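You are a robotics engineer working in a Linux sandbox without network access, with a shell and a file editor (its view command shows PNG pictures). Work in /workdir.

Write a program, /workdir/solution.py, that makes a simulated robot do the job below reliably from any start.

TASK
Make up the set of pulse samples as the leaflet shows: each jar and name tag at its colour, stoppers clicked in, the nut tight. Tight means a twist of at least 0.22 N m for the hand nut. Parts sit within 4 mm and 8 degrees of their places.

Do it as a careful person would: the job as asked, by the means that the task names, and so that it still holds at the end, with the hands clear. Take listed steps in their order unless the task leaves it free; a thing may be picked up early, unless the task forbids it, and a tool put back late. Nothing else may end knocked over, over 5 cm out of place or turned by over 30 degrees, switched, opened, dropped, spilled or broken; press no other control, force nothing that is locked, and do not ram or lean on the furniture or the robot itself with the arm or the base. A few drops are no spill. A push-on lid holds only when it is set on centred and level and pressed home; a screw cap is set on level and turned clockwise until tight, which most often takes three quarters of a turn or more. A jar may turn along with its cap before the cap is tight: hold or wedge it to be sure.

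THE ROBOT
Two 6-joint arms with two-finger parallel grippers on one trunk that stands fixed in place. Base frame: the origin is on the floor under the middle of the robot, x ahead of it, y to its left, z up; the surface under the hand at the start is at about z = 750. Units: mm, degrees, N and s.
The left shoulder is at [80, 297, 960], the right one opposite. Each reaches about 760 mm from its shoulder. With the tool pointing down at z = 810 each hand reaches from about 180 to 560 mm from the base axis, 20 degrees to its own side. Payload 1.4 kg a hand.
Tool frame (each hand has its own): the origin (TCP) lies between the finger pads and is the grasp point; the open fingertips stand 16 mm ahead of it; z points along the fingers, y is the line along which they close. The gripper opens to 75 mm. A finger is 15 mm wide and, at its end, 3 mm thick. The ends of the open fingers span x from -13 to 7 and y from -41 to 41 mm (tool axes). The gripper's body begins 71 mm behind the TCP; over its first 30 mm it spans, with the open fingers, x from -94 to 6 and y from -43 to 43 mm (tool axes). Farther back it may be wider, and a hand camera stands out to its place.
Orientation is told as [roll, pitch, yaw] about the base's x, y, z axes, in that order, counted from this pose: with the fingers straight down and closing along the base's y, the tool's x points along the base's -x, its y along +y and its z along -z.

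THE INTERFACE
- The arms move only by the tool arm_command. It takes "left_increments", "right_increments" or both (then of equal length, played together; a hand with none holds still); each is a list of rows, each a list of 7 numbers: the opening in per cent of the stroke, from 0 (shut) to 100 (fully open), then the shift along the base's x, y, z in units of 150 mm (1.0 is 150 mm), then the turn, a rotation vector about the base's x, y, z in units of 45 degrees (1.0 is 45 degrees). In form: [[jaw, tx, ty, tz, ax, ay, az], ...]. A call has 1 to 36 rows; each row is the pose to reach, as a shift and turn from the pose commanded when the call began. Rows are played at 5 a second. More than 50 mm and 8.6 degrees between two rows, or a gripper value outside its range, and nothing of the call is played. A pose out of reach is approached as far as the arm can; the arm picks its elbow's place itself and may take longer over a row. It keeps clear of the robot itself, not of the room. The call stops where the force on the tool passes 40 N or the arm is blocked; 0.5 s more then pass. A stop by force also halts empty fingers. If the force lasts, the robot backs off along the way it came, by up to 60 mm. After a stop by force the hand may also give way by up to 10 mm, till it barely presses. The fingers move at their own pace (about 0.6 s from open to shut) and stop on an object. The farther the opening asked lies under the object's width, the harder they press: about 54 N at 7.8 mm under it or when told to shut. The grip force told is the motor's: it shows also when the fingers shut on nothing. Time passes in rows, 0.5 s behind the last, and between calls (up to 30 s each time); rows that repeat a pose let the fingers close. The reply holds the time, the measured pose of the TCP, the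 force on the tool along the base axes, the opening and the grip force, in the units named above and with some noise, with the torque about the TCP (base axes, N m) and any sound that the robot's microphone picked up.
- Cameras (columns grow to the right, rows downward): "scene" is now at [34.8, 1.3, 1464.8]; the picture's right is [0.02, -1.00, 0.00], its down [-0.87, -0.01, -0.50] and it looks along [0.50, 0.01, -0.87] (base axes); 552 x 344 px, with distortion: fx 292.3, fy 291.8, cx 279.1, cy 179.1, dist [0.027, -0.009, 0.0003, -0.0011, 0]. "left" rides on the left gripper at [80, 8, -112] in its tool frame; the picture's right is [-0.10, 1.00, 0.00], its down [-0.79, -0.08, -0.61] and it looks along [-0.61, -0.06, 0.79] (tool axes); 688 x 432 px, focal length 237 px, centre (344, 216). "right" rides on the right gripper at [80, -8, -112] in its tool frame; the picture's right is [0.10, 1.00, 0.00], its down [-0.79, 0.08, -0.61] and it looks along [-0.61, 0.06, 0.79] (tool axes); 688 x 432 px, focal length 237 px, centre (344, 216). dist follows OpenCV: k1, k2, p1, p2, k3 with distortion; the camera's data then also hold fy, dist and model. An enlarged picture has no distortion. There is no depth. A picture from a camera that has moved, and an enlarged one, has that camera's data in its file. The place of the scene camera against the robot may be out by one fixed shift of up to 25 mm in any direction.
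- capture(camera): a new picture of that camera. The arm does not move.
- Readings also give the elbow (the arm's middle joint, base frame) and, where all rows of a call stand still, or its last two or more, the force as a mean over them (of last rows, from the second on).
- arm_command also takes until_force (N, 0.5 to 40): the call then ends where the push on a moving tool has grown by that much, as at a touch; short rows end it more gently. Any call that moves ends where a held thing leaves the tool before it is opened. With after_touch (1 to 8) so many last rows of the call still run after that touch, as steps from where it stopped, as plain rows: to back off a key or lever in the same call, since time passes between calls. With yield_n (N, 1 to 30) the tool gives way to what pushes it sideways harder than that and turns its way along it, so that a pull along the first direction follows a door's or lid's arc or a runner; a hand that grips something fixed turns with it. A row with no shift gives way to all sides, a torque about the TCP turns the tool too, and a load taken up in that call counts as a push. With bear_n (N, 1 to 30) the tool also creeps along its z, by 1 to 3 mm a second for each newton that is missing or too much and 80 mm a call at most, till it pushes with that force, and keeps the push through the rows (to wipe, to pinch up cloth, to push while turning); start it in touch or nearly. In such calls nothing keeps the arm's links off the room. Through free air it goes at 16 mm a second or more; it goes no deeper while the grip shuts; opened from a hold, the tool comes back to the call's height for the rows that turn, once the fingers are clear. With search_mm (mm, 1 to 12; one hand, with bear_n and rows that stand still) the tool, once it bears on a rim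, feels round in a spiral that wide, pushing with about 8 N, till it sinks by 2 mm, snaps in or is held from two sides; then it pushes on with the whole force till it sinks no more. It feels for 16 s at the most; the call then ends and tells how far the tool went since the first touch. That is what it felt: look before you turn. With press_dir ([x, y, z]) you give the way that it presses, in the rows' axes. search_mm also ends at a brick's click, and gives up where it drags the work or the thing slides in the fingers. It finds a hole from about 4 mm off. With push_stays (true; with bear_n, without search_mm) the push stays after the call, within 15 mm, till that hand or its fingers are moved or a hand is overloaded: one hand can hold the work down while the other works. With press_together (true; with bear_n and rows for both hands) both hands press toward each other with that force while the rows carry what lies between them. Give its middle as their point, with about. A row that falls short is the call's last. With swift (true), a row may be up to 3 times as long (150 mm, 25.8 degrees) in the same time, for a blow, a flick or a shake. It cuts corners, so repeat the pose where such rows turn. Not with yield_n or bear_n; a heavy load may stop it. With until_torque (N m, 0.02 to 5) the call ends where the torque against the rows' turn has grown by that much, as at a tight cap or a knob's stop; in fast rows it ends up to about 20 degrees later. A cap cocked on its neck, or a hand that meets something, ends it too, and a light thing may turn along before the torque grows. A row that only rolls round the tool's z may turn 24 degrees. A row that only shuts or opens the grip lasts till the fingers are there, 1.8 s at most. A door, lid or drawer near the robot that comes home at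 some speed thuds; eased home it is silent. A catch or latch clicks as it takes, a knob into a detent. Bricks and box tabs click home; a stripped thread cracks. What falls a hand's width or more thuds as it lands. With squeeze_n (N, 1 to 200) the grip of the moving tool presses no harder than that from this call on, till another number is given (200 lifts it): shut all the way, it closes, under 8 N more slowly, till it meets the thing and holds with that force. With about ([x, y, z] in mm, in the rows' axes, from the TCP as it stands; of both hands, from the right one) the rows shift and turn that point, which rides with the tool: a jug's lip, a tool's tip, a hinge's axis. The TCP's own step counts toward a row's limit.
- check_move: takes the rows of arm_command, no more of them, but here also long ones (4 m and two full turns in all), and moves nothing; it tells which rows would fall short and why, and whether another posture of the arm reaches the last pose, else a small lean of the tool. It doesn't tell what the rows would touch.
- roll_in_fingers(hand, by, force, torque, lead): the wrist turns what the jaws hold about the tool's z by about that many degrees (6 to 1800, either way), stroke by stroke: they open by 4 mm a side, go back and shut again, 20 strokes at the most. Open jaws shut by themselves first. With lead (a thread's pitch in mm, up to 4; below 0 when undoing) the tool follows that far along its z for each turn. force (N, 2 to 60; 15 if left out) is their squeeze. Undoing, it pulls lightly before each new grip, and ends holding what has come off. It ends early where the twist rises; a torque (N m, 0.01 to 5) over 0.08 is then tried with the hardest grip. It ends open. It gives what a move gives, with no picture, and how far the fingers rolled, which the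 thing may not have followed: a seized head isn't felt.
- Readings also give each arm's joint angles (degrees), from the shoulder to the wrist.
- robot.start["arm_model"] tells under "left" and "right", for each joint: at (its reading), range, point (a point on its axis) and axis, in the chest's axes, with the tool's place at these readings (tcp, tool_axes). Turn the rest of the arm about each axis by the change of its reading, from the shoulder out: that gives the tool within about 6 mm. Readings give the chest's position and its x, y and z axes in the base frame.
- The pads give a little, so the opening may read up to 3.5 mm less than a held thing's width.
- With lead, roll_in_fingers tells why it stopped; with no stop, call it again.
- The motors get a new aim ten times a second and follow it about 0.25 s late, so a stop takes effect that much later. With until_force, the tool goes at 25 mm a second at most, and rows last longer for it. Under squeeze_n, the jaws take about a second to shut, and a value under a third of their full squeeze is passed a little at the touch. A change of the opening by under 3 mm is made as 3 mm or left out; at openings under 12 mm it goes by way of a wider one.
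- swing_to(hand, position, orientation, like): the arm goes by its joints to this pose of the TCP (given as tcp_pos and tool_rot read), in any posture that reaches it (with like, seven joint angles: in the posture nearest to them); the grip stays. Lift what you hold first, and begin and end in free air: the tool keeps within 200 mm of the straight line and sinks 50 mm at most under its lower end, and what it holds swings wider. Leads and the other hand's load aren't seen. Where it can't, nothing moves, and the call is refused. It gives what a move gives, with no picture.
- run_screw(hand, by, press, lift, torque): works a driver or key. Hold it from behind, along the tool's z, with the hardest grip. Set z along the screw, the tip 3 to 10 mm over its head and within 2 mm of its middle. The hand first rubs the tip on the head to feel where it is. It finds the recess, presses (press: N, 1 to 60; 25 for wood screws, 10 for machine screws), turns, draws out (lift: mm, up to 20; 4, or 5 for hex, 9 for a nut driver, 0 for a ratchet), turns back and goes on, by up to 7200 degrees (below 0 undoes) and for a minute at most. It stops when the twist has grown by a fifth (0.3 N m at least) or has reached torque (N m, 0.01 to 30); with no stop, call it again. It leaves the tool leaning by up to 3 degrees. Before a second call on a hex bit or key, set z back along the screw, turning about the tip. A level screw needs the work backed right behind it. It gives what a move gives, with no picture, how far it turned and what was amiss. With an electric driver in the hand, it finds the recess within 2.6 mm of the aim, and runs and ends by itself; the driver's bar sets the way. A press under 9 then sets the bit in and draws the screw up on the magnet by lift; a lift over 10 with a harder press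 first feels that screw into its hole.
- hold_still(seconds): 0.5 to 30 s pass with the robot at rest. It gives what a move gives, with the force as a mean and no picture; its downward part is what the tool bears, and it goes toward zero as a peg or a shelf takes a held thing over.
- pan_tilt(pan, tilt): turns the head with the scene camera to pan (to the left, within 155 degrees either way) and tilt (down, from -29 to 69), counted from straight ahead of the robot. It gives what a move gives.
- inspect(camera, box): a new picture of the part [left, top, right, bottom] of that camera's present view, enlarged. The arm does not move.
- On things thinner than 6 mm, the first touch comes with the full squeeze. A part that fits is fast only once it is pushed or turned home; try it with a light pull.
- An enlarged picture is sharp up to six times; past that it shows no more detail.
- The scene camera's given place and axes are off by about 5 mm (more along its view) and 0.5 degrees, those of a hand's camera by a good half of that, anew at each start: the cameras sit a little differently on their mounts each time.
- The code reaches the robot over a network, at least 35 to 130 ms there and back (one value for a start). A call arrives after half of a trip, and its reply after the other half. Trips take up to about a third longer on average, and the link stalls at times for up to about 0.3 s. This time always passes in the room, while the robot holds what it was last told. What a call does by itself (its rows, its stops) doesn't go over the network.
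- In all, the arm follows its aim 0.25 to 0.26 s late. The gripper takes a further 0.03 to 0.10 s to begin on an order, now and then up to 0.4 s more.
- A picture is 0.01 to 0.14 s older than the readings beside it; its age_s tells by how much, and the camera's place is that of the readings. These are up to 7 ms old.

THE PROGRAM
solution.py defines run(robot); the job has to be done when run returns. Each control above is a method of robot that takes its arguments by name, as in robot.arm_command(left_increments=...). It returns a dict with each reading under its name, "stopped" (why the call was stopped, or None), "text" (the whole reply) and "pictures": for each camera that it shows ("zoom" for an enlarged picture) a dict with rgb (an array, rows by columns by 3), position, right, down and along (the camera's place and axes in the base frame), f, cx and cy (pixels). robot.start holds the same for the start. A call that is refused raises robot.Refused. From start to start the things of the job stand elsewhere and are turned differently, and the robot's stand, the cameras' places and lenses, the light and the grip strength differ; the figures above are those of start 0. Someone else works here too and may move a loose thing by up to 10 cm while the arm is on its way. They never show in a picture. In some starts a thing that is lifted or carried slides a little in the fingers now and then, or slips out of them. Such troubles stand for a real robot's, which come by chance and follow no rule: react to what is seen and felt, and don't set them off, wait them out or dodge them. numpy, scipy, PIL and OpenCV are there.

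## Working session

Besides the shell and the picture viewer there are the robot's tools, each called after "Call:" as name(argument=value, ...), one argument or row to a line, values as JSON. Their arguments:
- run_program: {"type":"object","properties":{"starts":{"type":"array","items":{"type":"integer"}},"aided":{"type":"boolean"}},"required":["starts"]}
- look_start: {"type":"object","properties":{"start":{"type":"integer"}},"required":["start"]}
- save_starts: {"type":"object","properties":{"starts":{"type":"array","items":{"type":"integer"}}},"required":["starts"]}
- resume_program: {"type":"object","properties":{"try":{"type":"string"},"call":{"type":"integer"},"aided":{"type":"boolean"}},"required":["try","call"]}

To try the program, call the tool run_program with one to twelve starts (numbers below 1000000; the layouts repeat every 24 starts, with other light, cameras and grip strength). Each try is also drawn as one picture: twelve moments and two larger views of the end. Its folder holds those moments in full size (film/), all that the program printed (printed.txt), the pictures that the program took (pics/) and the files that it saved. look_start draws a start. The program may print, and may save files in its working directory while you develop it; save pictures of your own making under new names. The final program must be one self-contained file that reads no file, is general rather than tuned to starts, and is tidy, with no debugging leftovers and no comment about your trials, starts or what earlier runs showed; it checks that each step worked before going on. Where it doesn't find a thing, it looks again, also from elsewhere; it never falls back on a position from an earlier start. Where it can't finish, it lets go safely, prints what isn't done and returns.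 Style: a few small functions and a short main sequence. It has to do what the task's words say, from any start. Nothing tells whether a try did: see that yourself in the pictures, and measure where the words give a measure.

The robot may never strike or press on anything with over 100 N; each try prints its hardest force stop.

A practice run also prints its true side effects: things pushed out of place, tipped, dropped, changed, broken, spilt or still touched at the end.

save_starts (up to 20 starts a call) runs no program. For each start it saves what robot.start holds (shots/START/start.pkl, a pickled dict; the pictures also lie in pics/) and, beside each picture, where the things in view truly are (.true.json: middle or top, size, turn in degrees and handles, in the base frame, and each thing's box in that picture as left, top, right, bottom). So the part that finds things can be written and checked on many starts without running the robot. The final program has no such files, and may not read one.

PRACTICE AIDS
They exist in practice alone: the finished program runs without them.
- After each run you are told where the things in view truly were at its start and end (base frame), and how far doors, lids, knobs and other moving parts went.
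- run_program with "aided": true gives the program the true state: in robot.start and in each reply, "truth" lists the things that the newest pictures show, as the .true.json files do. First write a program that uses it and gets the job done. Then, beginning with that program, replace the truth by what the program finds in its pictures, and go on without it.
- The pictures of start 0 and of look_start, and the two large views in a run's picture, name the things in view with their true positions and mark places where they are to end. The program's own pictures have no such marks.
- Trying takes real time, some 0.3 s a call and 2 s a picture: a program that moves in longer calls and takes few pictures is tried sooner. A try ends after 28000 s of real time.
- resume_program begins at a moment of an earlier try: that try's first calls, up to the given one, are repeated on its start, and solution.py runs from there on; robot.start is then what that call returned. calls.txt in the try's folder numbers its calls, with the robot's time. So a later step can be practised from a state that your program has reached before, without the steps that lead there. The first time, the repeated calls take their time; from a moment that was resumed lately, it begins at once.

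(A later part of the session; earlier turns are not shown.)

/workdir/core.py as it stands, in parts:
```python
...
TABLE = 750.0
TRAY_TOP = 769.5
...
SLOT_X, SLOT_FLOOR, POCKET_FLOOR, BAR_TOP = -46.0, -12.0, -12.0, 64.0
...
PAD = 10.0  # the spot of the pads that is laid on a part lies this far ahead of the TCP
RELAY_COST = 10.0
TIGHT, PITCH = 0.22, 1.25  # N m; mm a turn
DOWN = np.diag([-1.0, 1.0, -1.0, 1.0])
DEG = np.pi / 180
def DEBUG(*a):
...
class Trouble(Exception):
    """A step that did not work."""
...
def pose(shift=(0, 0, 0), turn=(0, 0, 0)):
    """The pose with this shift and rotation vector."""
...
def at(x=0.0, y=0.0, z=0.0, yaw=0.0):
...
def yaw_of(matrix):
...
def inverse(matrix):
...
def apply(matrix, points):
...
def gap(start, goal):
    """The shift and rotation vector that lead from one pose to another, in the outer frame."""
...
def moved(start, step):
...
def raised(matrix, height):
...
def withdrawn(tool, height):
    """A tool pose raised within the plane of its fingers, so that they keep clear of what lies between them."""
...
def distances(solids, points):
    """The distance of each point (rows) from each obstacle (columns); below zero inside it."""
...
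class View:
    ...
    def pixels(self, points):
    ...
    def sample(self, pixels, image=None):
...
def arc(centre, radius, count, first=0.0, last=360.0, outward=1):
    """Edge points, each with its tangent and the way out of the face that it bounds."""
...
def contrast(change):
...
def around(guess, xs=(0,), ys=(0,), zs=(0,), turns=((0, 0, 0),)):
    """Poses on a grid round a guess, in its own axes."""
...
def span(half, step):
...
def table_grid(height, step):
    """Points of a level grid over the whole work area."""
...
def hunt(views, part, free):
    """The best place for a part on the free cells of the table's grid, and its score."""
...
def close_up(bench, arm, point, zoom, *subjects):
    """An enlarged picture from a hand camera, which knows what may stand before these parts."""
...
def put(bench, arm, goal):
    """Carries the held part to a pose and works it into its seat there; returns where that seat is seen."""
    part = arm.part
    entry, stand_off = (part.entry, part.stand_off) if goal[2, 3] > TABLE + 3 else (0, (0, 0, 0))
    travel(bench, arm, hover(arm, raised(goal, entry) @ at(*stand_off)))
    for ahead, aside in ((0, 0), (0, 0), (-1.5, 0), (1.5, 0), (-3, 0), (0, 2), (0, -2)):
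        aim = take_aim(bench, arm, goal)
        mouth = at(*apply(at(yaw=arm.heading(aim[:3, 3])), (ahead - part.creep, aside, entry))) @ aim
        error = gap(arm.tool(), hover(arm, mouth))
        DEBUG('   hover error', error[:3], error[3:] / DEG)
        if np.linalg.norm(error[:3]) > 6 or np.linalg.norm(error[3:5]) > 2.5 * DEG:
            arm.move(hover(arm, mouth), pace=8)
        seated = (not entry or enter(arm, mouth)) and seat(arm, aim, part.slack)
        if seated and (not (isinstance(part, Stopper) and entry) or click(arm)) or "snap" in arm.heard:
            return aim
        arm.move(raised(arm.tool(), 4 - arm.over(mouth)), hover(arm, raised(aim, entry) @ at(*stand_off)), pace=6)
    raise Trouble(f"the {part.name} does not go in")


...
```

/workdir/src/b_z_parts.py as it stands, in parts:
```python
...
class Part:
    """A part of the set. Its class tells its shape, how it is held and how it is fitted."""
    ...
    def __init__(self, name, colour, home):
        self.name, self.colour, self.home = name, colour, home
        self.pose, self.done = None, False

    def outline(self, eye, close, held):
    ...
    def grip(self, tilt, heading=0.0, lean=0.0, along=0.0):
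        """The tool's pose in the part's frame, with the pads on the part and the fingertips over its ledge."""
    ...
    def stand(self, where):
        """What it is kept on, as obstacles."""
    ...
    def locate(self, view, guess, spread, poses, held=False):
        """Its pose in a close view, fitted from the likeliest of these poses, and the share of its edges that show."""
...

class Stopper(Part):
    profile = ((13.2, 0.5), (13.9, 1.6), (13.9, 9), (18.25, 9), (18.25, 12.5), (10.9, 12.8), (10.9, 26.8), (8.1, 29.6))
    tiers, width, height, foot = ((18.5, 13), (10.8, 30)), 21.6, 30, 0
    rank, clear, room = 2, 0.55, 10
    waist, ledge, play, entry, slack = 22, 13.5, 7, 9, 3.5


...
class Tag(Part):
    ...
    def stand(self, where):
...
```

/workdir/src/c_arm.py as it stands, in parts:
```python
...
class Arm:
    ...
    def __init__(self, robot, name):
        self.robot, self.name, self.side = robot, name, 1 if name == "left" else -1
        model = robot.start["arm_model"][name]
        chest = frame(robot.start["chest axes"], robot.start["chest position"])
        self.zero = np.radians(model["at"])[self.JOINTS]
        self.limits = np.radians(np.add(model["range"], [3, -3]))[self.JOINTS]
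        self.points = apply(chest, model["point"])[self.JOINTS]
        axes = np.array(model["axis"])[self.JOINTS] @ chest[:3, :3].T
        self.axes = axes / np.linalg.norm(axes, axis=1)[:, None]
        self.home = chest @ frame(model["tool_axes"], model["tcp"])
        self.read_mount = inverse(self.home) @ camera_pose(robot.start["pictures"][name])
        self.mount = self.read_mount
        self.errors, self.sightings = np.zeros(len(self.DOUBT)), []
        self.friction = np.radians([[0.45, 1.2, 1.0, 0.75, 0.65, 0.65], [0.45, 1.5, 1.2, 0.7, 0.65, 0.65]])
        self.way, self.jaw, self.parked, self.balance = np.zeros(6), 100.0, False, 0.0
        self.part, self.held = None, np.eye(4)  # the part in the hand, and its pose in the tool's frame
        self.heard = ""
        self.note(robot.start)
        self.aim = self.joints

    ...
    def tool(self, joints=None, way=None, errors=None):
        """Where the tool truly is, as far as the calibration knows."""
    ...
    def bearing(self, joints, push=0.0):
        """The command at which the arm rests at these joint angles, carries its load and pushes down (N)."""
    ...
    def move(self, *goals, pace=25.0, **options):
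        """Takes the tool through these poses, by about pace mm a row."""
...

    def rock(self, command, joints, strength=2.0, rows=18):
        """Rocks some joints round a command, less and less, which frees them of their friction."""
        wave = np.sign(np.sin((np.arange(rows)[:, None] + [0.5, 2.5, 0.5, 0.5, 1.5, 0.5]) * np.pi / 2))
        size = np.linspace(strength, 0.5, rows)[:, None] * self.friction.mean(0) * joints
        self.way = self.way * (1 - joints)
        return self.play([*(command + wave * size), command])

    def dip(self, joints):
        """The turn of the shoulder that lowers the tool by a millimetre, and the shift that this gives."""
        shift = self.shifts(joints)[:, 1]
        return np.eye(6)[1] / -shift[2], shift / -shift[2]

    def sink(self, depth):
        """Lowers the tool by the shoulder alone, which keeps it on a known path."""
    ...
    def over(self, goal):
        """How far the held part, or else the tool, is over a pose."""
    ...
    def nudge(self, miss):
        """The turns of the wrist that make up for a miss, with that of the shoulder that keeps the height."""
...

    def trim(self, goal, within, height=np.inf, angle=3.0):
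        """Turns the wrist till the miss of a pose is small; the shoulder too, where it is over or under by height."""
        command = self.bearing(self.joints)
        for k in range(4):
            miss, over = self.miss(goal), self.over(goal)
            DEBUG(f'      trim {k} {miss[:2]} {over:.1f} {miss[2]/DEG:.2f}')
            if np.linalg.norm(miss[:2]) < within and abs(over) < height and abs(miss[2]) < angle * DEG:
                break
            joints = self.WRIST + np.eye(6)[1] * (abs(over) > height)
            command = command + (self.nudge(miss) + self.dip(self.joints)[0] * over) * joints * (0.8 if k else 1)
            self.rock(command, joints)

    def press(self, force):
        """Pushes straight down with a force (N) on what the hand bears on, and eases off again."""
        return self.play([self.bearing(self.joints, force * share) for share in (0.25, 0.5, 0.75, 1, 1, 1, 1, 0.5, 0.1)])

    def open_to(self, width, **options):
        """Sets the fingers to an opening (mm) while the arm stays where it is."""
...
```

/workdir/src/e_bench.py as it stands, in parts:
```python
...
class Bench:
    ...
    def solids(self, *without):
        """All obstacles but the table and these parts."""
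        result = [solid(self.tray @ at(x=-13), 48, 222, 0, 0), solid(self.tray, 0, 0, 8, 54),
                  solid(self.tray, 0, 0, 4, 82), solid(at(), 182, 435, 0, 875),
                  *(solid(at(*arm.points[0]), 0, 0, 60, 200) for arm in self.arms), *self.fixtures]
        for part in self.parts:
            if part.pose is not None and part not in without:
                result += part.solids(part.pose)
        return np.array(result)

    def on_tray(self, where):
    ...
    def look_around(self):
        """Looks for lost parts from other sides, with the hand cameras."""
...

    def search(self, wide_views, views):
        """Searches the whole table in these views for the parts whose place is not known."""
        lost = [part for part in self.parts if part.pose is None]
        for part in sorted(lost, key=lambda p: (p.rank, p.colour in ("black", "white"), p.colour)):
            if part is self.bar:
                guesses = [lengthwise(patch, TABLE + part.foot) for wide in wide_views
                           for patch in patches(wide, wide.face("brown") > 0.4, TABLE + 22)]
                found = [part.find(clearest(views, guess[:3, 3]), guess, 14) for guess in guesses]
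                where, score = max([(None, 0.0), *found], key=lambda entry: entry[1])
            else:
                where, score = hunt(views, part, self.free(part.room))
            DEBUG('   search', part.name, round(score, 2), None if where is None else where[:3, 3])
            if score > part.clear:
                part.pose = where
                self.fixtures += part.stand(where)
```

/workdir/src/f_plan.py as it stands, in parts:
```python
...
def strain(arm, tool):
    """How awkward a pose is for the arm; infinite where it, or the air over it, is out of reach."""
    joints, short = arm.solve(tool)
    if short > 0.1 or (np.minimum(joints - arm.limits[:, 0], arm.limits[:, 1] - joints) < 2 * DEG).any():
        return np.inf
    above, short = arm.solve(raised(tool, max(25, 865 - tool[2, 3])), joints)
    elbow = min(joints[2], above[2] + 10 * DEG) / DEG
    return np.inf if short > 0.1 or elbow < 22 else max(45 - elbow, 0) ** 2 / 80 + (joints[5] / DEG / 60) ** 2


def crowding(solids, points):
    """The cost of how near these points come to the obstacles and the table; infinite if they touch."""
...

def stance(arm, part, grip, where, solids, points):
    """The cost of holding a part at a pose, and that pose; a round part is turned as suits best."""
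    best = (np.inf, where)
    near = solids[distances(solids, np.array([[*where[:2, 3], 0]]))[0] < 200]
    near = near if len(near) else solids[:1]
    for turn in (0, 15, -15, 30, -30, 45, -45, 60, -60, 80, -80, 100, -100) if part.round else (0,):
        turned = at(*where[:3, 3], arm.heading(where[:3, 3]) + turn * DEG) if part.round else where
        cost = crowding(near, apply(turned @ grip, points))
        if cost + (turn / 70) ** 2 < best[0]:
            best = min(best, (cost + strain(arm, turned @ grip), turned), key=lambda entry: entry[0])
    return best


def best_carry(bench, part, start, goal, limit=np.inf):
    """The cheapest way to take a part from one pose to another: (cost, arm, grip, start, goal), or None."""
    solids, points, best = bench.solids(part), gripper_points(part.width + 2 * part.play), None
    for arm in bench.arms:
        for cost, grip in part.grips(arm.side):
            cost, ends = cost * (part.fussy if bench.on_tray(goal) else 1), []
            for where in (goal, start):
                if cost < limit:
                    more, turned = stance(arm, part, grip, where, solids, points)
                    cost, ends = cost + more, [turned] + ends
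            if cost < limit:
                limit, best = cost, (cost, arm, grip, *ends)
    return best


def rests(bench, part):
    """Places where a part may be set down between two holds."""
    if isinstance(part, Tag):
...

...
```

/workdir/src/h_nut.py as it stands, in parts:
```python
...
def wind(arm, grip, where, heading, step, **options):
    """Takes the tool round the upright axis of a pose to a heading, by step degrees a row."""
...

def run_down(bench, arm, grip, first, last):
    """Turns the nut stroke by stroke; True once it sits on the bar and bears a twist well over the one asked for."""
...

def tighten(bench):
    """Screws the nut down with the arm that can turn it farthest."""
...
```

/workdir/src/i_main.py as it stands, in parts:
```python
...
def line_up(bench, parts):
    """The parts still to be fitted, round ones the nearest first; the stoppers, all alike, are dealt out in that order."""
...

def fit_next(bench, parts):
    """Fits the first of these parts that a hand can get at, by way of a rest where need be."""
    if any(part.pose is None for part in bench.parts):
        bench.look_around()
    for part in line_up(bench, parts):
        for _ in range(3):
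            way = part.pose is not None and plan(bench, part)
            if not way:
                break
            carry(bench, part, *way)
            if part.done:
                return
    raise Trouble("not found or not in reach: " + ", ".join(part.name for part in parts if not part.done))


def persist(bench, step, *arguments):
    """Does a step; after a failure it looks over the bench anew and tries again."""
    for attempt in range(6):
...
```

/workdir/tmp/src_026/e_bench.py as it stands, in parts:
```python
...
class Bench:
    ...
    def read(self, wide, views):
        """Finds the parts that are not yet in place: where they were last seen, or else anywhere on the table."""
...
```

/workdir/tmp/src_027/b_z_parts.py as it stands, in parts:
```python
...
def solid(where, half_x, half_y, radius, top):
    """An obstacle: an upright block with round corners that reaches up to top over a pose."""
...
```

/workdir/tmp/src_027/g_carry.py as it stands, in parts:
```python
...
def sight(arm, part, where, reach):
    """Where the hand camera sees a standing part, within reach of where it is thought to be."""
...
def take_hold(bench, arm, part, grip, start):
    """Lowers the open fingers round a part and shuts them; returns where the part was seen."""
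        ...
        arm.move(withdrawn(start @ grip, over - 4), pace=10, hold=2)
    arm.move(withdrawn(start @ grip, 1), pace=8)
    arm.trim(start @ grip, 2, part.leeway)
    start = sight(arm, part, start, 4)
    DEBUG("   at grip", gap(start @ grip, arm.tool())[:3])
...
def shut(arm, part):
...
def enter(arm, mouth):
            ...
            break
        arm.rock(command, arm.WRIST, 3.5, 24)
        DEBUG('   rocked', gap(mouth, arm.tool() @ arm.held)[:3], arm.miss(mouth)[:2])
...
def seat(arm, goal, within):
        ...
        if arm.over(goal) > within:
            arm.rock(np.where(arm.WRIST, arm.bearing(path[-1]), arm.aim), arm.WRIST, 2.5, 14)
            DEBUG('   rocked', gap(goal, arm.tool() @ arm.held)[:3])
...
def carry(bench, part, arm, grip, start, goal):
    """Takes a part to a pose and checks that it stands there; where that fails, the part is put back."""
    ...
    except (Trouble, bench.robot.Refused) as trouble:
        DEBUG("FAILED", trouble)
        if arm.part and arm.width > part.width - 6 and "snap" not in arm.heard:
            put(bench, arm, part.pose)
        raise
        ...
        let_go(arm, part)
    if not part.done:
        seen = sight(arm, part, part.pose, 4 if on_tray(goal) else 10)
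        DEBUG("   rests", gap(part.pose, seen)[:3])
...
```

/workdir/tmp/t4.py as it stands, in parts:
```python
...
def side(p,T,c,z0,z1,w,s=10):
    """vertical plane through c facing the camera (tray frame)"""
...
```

View /workdir/tmp/t.png

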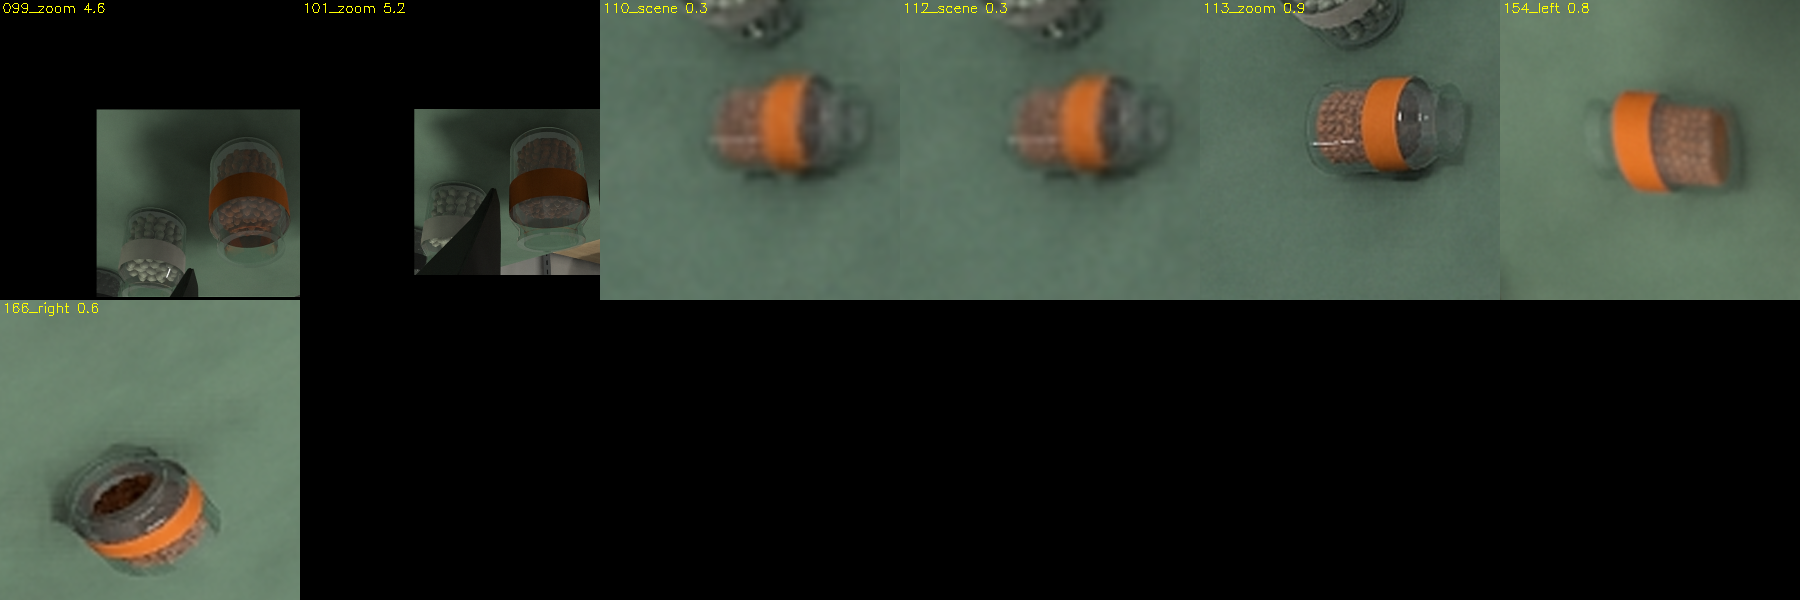

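```bash
cd /workdir && cp -r src tmp/src_028 && python - <<'EOF'
def sub(path, old, new, n=1):
    s=open(path).read(); assert s.count(old)==n, (path, old, s.count(old)); open(path,'w').write(s.replace(old,new))
def block(path, first, nxt, new):
    s=open(path).read(); i=s.index(first); j=s.index(nxt,i+1) if nxt else len(s); open(path,'w').write(s[:i]+new+s[j:])
A='src/c_arm.py'
block(A,'    def trim(','    def press(','''    def trim(self, goal, within, angle=3.0):
        """Turns the wrist till the miss of a pose is small."""
        command = self.bearing(self.joints)
        for k in range(4):
            miss = self.miss(goal)
            DEBUG(f'      trim {k} {miss[:2]} {self.over(goal):.1f} {miss[2]/DEG:.2f}')
            if np.linalg.norm(miss[:2]) < within and abs(miss[2]) < angle * DEG:
                break
            command = command + self.nudge(miss) * self.WRIST * (0.8 if k else 1)
            self.rock(command, self.WRIST)

    def descend(self, goal, within):
        """Sinks to the height of a pose, asking for more each time that friction leaves it short."""
        extra = 0.0
        for _ in range(3):
            if self.over(goal) > within:
                self.sink(self.over(goal) + extra)
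                extra += 0.7 * self.over(goal)
                DEBUG(f'      descend {self.over(goal):.1f}')

''')
block(A,'    def rock(','    def dip(','''    def rock(self, command, strength=2.0, rows=18):
        """Rocks the wrist round a command, less and less, which frees it of its friction."""
        wave = np.sign(np.sin((np.arange(rows)[:, None] + [0, 0, 0, 0.5, 1.5, 0.5]) * np.pi / 2))
        size = np.linspace(strength, 0.5, rows)[:, None] * self.friction.mean(0) * self.WRIST
        self.way = self.way * (1 - self.WRIST)
        self.play([*(command + wave * size), command])

''')
sub(A,'self.rock(command, self.WRIST)','self.rock(command)')
sub(A,'''        self.heard = ""
''','''        self.heard, self.failures = "", []  # the sounds of this carry; the tool's poses at which a step has failed
''')
G='src/g_carry.py'
sub(G,'arm.rock(command, arm.WRIST, 3.5, 24)','arm.rock(command, 3.5, 24)')
sub(G,'arm.aim), arm.WRIST, 2.5, 14)','arm.aim), 2.5, 14)')
sub(G,'''        arm.move(withdrawn(start @ grip, 1), pace=8)
        arm.trim(start @ grip, 2, part.leeway)
''','''        arm.move(withdrawn(start @ grip, 1.5), pace=8)
        arm.trim(start @ grip, 2)
        arm.descend(start @ grip, part.leeway)
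''')
sub(G,'''        DEBUG("FAILED", trouble)
''','''        DEBUG("FAILED", trouble)
        arm.failures.append((goal if arm.part else start) @ grip)
''')
sub(G,'if goal[2, 3] > TABLE + 3 else','if part.foot or bench.on_tray(goal) else')
block(G,'    if not part.done:\n        seen = sight',None,'''    if isinstance(part, FallenJar) and goal[2, 2] < 0.5:
        part, upright = part.jar, part.pose @ part.lie
        part.fallen, part.pose = None, at(*upright[:3, 3], arm.heading(upright[:3, 3]))
    if not part.done:
        part.pose = seen = sight(bench, arm, part, part.pose, 4 if bench.on_tray(goal) else 10)
        DEBUG("   rests", gap(bench.tray @ part.home if bench.on_tray(goal) else goal, seen)[:3])
        part.done = np.linalg.norm(gap(bench.tray @ part.home, seen)[:3]) < 7


''')
H='src/h_nut.py'
block(H,'def run_down(','def tighten(','''def wring(arm, grip, where, first):
    """Turns on in small steps from a heading; True once the wrist reads a twist well over the one asked for."""
    for heading in first - np.radians(range(6, 60, 3)):
        twist = wind(arm, grip, where, heading, 1, free=False)[arm.name + "_wrist_torque"][2]
        DEBUG('   wring', round((first - heading) / DEG), twist)
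        if twist > 2.3 * TIGHT:
            return True
    return False


def run_down(bench, arm, grip, first, last):
    """Turns the nut stroke by stroke; True once it sits on the bar and is tight."""
    nut, resisted, tight = bench.nut, False, False
    where = take_hold(bench, arm, nut, grip, at(*nut.pose[:3, 3], first))
    for _ in range(int(3600 * DEG / (first - last)) + 4):
        if resisted:
            tight, resisted = wring(arm, grip, where, first), False
        else:
            resisted = wind(arm, grip, raised(where, -1), last, 8, free=False, until_torque=1.5 * TIGHT)["stopped"]
        where = raised(where, PITCH * (yaw_of(arm.tool() @ inverse(grip)) - first) / (360 * DEG))
        DEBUG('   stroke', round(yaw_of(arm.tool() @ inverse(grip)) / DEG), [0], gap(where, arm.tool() @ inverse(grip))[:3])
        arm.open_to(nut.width + 2 * nut.play)
        wind(arm, grip, raised(where, 1), first, 8)
        view = close_up(bench, arm, apply(where, (0, 0, nut.height / 2)), nut.zoom, nut)
        seen, share = nut.locate(view, where, (0.5, 0.5, 3, 1, 1, 0.01), around(where, zs=span(4, 1)))
        if share > 0.5:
            where = raised(where, 0.6 * gap(where, seen)[2])
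        nut.home = at(z=where[2, 3] - TRAY_TOP)
        DEBUG('   height', where[2, 3] - TRAY_TOP - BAR_TOP)
        if tight:
            return where[2, 3] < TRAY_TOP + BAR_TOP + 3
        shut(arm, nut)
    return False


''')
F='src/f_plan.py'
sub(F,'''    return np.inf if short > 0.1 or elbow < 22 else max(45 - elbow, 0) ** 2 / 80 + (joints[5] / DEG / 60) ** 2
''','''    if short > 0.1 or elbow < 22:
        return np.inf
    repeats = sum(np.abs(gap(tool, failed) / np.repeat([15, 12 * DEG], 3)).max() < 1 for failed in arm.failures)
    return max(45 - elbow, 0) ** 2 / 80 + (joints[5] / DEG / 60) ** 2 + 6 * repeats
''')
block(F,'def stance(','def best_carry(','''def stance(arm, part, grip, where, solids, points):
    """The cost of holding a part at a pose, and that pose; a round part that stands is turned as suits best."""
    best, free = (np.inf, where), part.round or where[2, 2] < 0.5
    near = solids[distances(solids, np.array([[*where[:2, 3], 0]]))[0] < 200]
    near = near if len(near) else solids[:1]
    facing = arm.heading(where[:3, 3]) - yaw_of(where @ grip @ DOWN)
    sightline = np.linspace(arm.mount[:3, 3], (0, 0, PAD), 14)[:-2]
    for turn in (0, 15, -15, 30, -30, 45, -45, 60, -60, 80, -80, 100, -100) if free else (0,):
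        turned = moved(where, np.r_[np.zeros(5), free * (facing + turn * DEG)])
        cost = crowding(near, apply(turned @ grip, points))
        cost += 3 * (distances(near, apply(turned @ grip, sightline)).min() < 0)
        if cost + (turn / 70) ** 2 < best[0]:
            best = min(best, (cost + strain(arm, turned @ grip), turned), key=lambda entry: entry[0])
    return best


''')
block(F,'def rests(',None,'''def free_spot(bench, x, y):
    """The roomy place on the table that is nearest to a point."""
    spots = table_grid(TABLE, 4.0)[bench.free(60)]
    return at(*spots[np.linalg.norm(spots[:, :2] - (x, y), axis=1).argmin()])


def rests(bench, part):
    """Places where a part may be set down between two holds."""
    if isinstance(part, Tag):
        slots = [bench.tray @ tag.home for tag in bench.tags]
        return [slot for slot in slots if distances(bench.solids(), raised(slot, 20)[None, :3, 3]).min() > 3]
    if isinstance(part, FallenJar):
        spot = free_spot(bench, 350, np.copysign(350, part.pose[1, 3]))
        return [spot @ at(z=part.foot, yaw=yaw * DEG) for yaw in range(0, 360, 30)]
    return [free_spot(bench, 300, 0), free_spot(bench, 330, np.clip(part.pose[1, 3], -150, 150))] if part.round else []


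def plan(bench, part):
    """The next carry for a part: to its place or, where that is awkward, to a rest on the way; None if there is none.

    The place for a fallen jar is one on the table, upright.
    """
    goal = bench.tray @ part.home
    if isinstance(part, FallenJar):
        goal = free_spot(bench, 480, np.copysign(430, part.pose[1, 3])) @ inverse(part.lie)
    best = best_carry(bench, part, part.pose, goal)
    limit = best[0] - RELAY_COST if best else np.inf
    for rest in rests(bench, part) if limit > 0 else []:
        if np.linalg.norm(gap(rest, part.pose)[:2]) > 50 and np.linalg.norm(gap(rest, goal)[:3]) > 5:
            first = best_carry(bench, part, part.pose, rest, limit)
            second = first and best_carry(bench, part, rest, goal, limit - first[0])
            if second:
                limit, best = first[0] + second[0], first
    return best and best[1:]


''')
P='src/b_z_parts.py'
sub(P,'''        self.pose, self.done = None, False
''','''        self.pose, self.fallen, self.done = None, None, False
''')
sub(P,'''class Stopper(Part):''','''class FallenJar(Part):
    """A jar on its side. Its own frame is level, in the middle of the band, with y toward the mouth."""

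    round, roughly = False, (-8, 0, 8)
    width, height, foot = 45, 22.5, 22.5
    clear, room = 0.35, 14
    waist, ledge, play, entry, weight, leeway = -2, -20, 7, 0, 0.8, 3
    lie = pose((0, -37.4, 0), (-90 * DEG, 0, 0))  # the jar's pose in this frame

    def __init__(self, jar):
        super().__init__("fallen " + jar.name, jar.colour, jar.home)
        self.jar = jar

    def outline(self, eye, close, held):
        edges = self.jar.outline(apply(inverse(self.lie), eye), False, held) @ self.lie[:3, :3].T
        return edges + [self.lie[:3, 3], (0, 0, 0), (0, 0, 0)]

    def solids(self, where):
        return [solid(where, 22.5, 38, 0, 22.5)]

    def underside(self):
        return np.concatenate([super().underside() + (0, 0, 22.5), super().underside() - (0, 0, 22.5)])

    def grips(self, side):
        return [(abs(lean) / 8 + abs(tilt) / 15, self.grip(tilt, heading, lean)) for lean in (0, 20, -20, 35, -35)
                for tilt in (0, 15, 30, -30, -35, -40) for heading in ((90,) if tilt < 0 else (90, -90))]

    def filling(self, view, where):
        """How surely the picture shows beans, and not the mat, where they would be at this pose."""
        spots = view.pixels(apply(where, [(x, y, z) for x in (-9, 0, 9) for y in (-30, -25) for z in (-12, 0, 12)]))
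        mat = np.median(view.sample(view.pixels(apply(where, arc((0, 0, -self.foot), 70, 36)[:, 0]))[None])[0], 0)
        return np.tanh(contrast(view.sample(spots[None]) - mat) / 0.25).mean()

    def find(self, view, guess, reach):
        found = [Part.find(self, view, guess @ at(yaw=yaw * DEG), reach) for yaw in range(0, 180, 20)]
        where, score = max(found, key=lambda entry: entry[1])
        return max(where, where @ at(yaw=np.pi), key=lambda way: self.filling(view, way)), score


class Stopper(Part):''')
B='src/e_bench.py'
sub(B,'''        for part in self.parts:
            if part.pose is not None and part not in without:
                result += part.solids(part.pose)
''','''        for part in self.parts:
            part = part.fallen or part
            if part.pose is not None and part not in without:
                result += part.solids(part.pose)
''')
sub(B,'''        for part in self.parts:
            if part.done:
''','''        for part in self.parts:
            part.fallen = None
            if part.done:
''')
sub(B,'''        lost = [part for part in self.parts if part.pose is None]
        for part in sorted(lost, key''','''        for part in sorted(self.lost(), key''')
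sub(B,'''    def search(self''','''    def lost(self):
        return [part for part in self.parts if part.pose is None and not part.fallen]

    def search(self''')
sub(B,'''            if score > part.clear:
                part.pose = where
                self.fixtures += part.stand(where)
''','''            if part in self.jars and score < 0.5:
                fallen = FallenJar(part)
                fallen.pose, more = hunt(views, fallen, self.free(fallen.room))
                DEBUG('   search', fallen.name, round(more, 2), None if fallen.pose is None else (fallen.pose[:3, 3], yaw_of(fallen.pose) / DEG))
                part.fallen = fallen if more > max(score + 0.1, fallen.clear) else None
            if score > part.clear and not part.fallen:
                part.pose = where
                self.fixtures += part.stand(where)
''')
block('src/i_main.py','def fit_next(','def persist(','''def fit_next(bench, parts):
    """Fits the first of these parts that a hand can get at, by way of rests where need be."""
    if bench.lost():
        bench.look_around()
    for part in line_up(bench, parts):
        for _ in range(5):
            thing = part.fallen or part
            way = thing.pose is not None and plan(bench, thing)
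            if not way:
                break
            carry(bench, thing, *way)
            if part.done:
                return
    raise Trouble("not found or not in reach: " + ", ".join(part.name for part in parts if not part.done))


''')
EOF
./build.sh; python -c "import core"; grep -h "search.* jar" runs/02[78]*/log.txt | grep -v "stopper" | awk '{print $2,$4}' | sort | awk '{a[$1]=a[$1]" "$2} END{for(k in a) print k,a[k]}' | cut -c1-260; cat tmp/data.py | head -40
```

```text
orange  0.19 0.19 0.2 0.2 0.2 0.2 0.21 0.22 0.22 0.22 0.22 0.22 0.22 0.23 0.23 0.23 0.24 0.24 0.24 0.24 0.25 0.25 0.25 0.25 0.25 0.25 0.26 0.62 0.63 0.64 0.64 0.65 0.65 0.65 0.66 0.66 0.7 0.7 0.7 0.71
red  0.55 0.6 0.62 0.63 0.63 0.63 0.64 0.64 0.65 0.65 0.65 0.66
yellow  0.64 0.64 0.64 0.64 0.64 0.65 0.68 0.68 0.69 0.71 0.72 0.72
white  0.4 0.44 0.45 0.48 0.48 0.49 0.49 0.5 0.5 0.51 0.53 0.55
black  0.53 0.54 0.55 0.56 0.56 0.58 0.59 0.59 0.59 0.6 0.62 0.64
green  0.0 0.0 0.0 0.0 0.0 0.0 0.0 0.0 0.0 0.0 0.0 0.0 0.0 0.0 0.0 0.0 0.21 0.22 0.25 0.26 0.26 0.26 0.55 0.57 0.61 0.63 0.64 0.64 0.65 0.66 0.67 0.67 0.67 0.69
import sys,glob,pickle,cv2,numpy as np
sys.path.insert(0,'/workdir')
from core import *
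from mont import mont
np.set_printoptions(precision=2,suppress=True,linewidth=200)
def load(n):
    f=glob.glob(f'/workdir/runs/01[01]_start{n}/survey.pkl')[0]
    tray,views,truth=pickle.load(open(f,'rb'))
    things={}
    for t in truth:
        if not t: continue
        for th in (t['things'] if isinstance(t,dict) else t):
            things[(th['name'],tuple(th['centre']))]=th
    return tray,[View(l,c,balance_of(views[0][0])) for l,c in views],list(things.values())
class Fake:
    def __init__(s,n=0): s.start=pickle.load(open(f'/workdir/shots/{n}/start.pkl','rb'))
def overlay(view,part,where,held=False,size=260,mm=50,text=''):
    im=view.lens['rgb'][...,::-1].copy()
    c=view.pixels(apply(where,(0,0,part.height/2))); s=view.scale(where[:3,3]); k=size/(2*mm*s)
    M=np.array([[k,0,size/2-k*c[0]],[0,k,size/2-k*c[1]]]); out=cv2.warpAffine(im,M,(size,size),flags=cv2.INTER_CUBIC)
    px,n,seen=drawn(view,part.outline(apply(inverse(where),view.eye),held),where)
    for p,ok in zip(px*k+M[:,2],seen): cv2.circle(out,tuple(int(round(x*8)) for x in p),6,(255,0,255) if ok else (255,255,0),-1,cv2.LINE_AA,3)
    cv2.putText(out,text,(2,12),0,0.42,(255,255,255),1,cv2.LINE_AA)
    return out
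def bench_of(n):
    tray,views,th=load(n); b=Bench(Fake(n%24)); b.tray=tray; b.read(views[0],views[1:]); return b,views,th
import core
_tt=core.table_top
def _t2(v):
    g=table_grid(0,4.0); return _tt(v)&~((g[...,0]<270)&(g[...,1]<-580))
core.table_top=_t2
def state(n):
    st=pickle.load(open('/workdir/tmp/state%s.pkl'%('a' if n<36 else 'b'),'rb'))[0][n]
    b=Bench(Fake(n%24)); b.tray,b.table,b.fixtures=st[:3]
    for p,w in zip(b.parts,st[3]): p.pose=w
    return b
def replay(run,n,name='left'):
    """(call, commanded joints, measured joints, wrench, reply) for each arm_command of an arm"""
    LOG,FITS=pickle.load(open(f'/workdir/runs/{run}/log.pkl','rb'))
    a=Arm(Fake(n%24),name); a.robot=None
```

```bash
cd /workdir && ls && cat build.sh && wc -l src/*.py && cat solution.py && cat dev.py
```

```text
__pycache__
build.sh
core.py
dev.py
kin.py
mont.py
pics
runs
shots
solution.py
src
start0
summ.py
tiles.py
tmp
vis.py
#!/bin/bash
cd /workdir; cat src/*.py > core.py
  125 src/a_base.py
  338 src/b_vision.py
  185 src/b_z_parts.py
  308 src/c_arm.py
  107 src/d_scene.py
   91 src/e_bench.py
  100 src/f_plan.py
  208 src/g_carry.py
   66 src/h_nut.py
   71 src/i_main.py
 1599 total
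import sys; sys.path.insert(0,'/workdir')
from dev import full as run
"""Dev harness: logs replies and draws every fit."""
import os,sys,pickle,time,cv2,numpy as np
import core
from core import *
from mont import mont
np.set_printoptions(precision=2,suppress=True,linewidth=200)
_f=[None]
def DEBUG(*a):
    if _f[0] is None: _f[0]=open('log.txt','w')
    print(*a,file=_f[0],flush=True)
core.DEBUG=DEBUG
LOG=[]; SHOTS=[]; FITS=[]; N=[0]
class Spy:
    def __init__(s,r): s.r=r; s.start=r.start; s.Refused=r.Refused; s.truth=None
    def __getattr__(s,n):
        f=getattr(s.r,n)
        def g(**k):
            N[0]+=1
            rep=f(**k)
            LOG.append((N[0],n,k,{a:b for a,b in rep.items() if a not in('pictures','truth')}))
            if rep.get('truth'): s.truth=rep['truth']
            t=rep.get('text','')
            snd=[l for l in t.splitlines() if 'sound' in l.lower() or 'heard' in l.lower()]
            if rep.get('stopped') or snd: DEBUG(f'   [{N[0]}] {n} stopped={rep.get("stopped")} {snd}')
            return rep
        return g
def overlay(v,p,w,held,text,size=300):
    mm={'Jar':44,'Stopper':28,'Nut':28,'Tag':34,'Bar':110,'Post':22}.get(type(p).__name__,30)
    im=v.lens['rgb'][...,::-1]
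    c=v.pixels(apply(w,(0,0,p.height/2))); s=v.scale(w[:3,3]); k=size/(2*mm*s)
    M=np.array([[k,0,size/2-k*c[0]],[0,k,size/2-k*c[1]]]); o=cv2.warpAffine(im,M,(size,size),flags=cv2.INTER_CUBIC)
    o=np.clip(o*(220/max(np.percentile(o,99),60)),0,255).astype(np.uint8)
    px,n,seen=drawn(v,p.outline(apply(inverse(w),v.eye),True,held),w)
    for q,ok in zip(px*k+M[:,2],seen):
        if ok and np.abs(q).max()<2000: cv2.circle(o,tuple(int(round(x*8)) for x in q),5,(255,0,255),-1,cv2.LINE_AA,3)
    cv2.putText(o,text,(2,12),0,0.42,(0,255,255),1,cv2.LINE_AA); return o
_locate=Part.locate
def locate(self,view,g,spread,poses,held=False):
    w,s=_locate(self,view,g,spread,poses,held)
    d=inverse(g)@w
    DEBUG(f'   [{N[0]}] {"held" if held else "see"} {self.name}: {s:.2f} d{d[:3,3]} r{rotvec(d)/DEG}')
    SHOTS.append(overlay(view,self,w,held,f'{N[0]} {s:.2f} {d[:3,3].round(1)}'))
    lens={a:b for a,b in view.lens.items() if a!='rgb'}
    FITS.append(dict(n=N[0],cls=type(self).__name__,colour=self.colour,lens=lens,png=cv2.imencode('.png',view.lens['rgb'])[1],camera=view.camera,tool=view.tool,opening=view.opening,
                     balance=(view.image-log_colour(view.lens)).mean((0,1)),guess=g,where=w,held=held,score=s,spread=spread))
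    return w,s
Part.locate=locate
def finish(bench=None):
    for i in range(0,len(SHOTS),24): mont(f'fits{i//24}.png',SHOTS[i:i+24],6,1)
    pickle.dump((LOG,FITS),open('log.pkl','wb'))
def guarded(job):
    def run(robot):
        robot=Spy(robot); t=time.time()
        try: job(robot)
        finally: finish(); print(f'real {time.time()-t:.0f}s calls {N[0]}')
    return run

def checkpoint(b, **extra):
    """Pickles the bench at the present call."""
    r=b.robot; holders=[b,b.head,*b.arms]
    for h in holders: h.robot=None
    start=dict(r.start); start.pop('truth',None)
    start['pictures']={k:{**v,'rgb':np.broadcast_to(np.uint8(0),v['rgb'].shape[:2])[...,None][:,:,:0]} for k,v in start['pictures'].items()}
    os.makedirs('ck',exist_ok=True); pickle.dump((b,start,extra),open(f'ck/{N[0]}.pkl','wb'))
    for h in holders: h.robot=r
def restore(robot, path):
    b,start,extra=pickle.load(open(path,'rb'))
    N[0]=int(os.path.basename(path).split('.')[0]); robot.start=start
    for h in [b,b.head,*b.arms]: h.robot=robot
    return b,extra

_persist=core.persist
def persist(bench,step,*a):
    r=_persist(bench,step,*a); checkpoint(bench); DEBUG(f'CHECKPOINT {N[0]} t={LOG[-1][3].get("time")}'); return r
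core.persist=persist
def last_look(robot,bench=None):
    robot.inspect(camera='scene',box=[170,110,382,242])
@guarded
def full(robot):
    core.run(robot); last_look(robot)
def resumed(path):
    @guarded
    def run(robot):
        b,_=restore(robot,path)
        try: core.assemble(b)
        except Trouble as e: print('gave up',e)
        for a in b.arms: a.park()
        last_look(robot)
    return run
```

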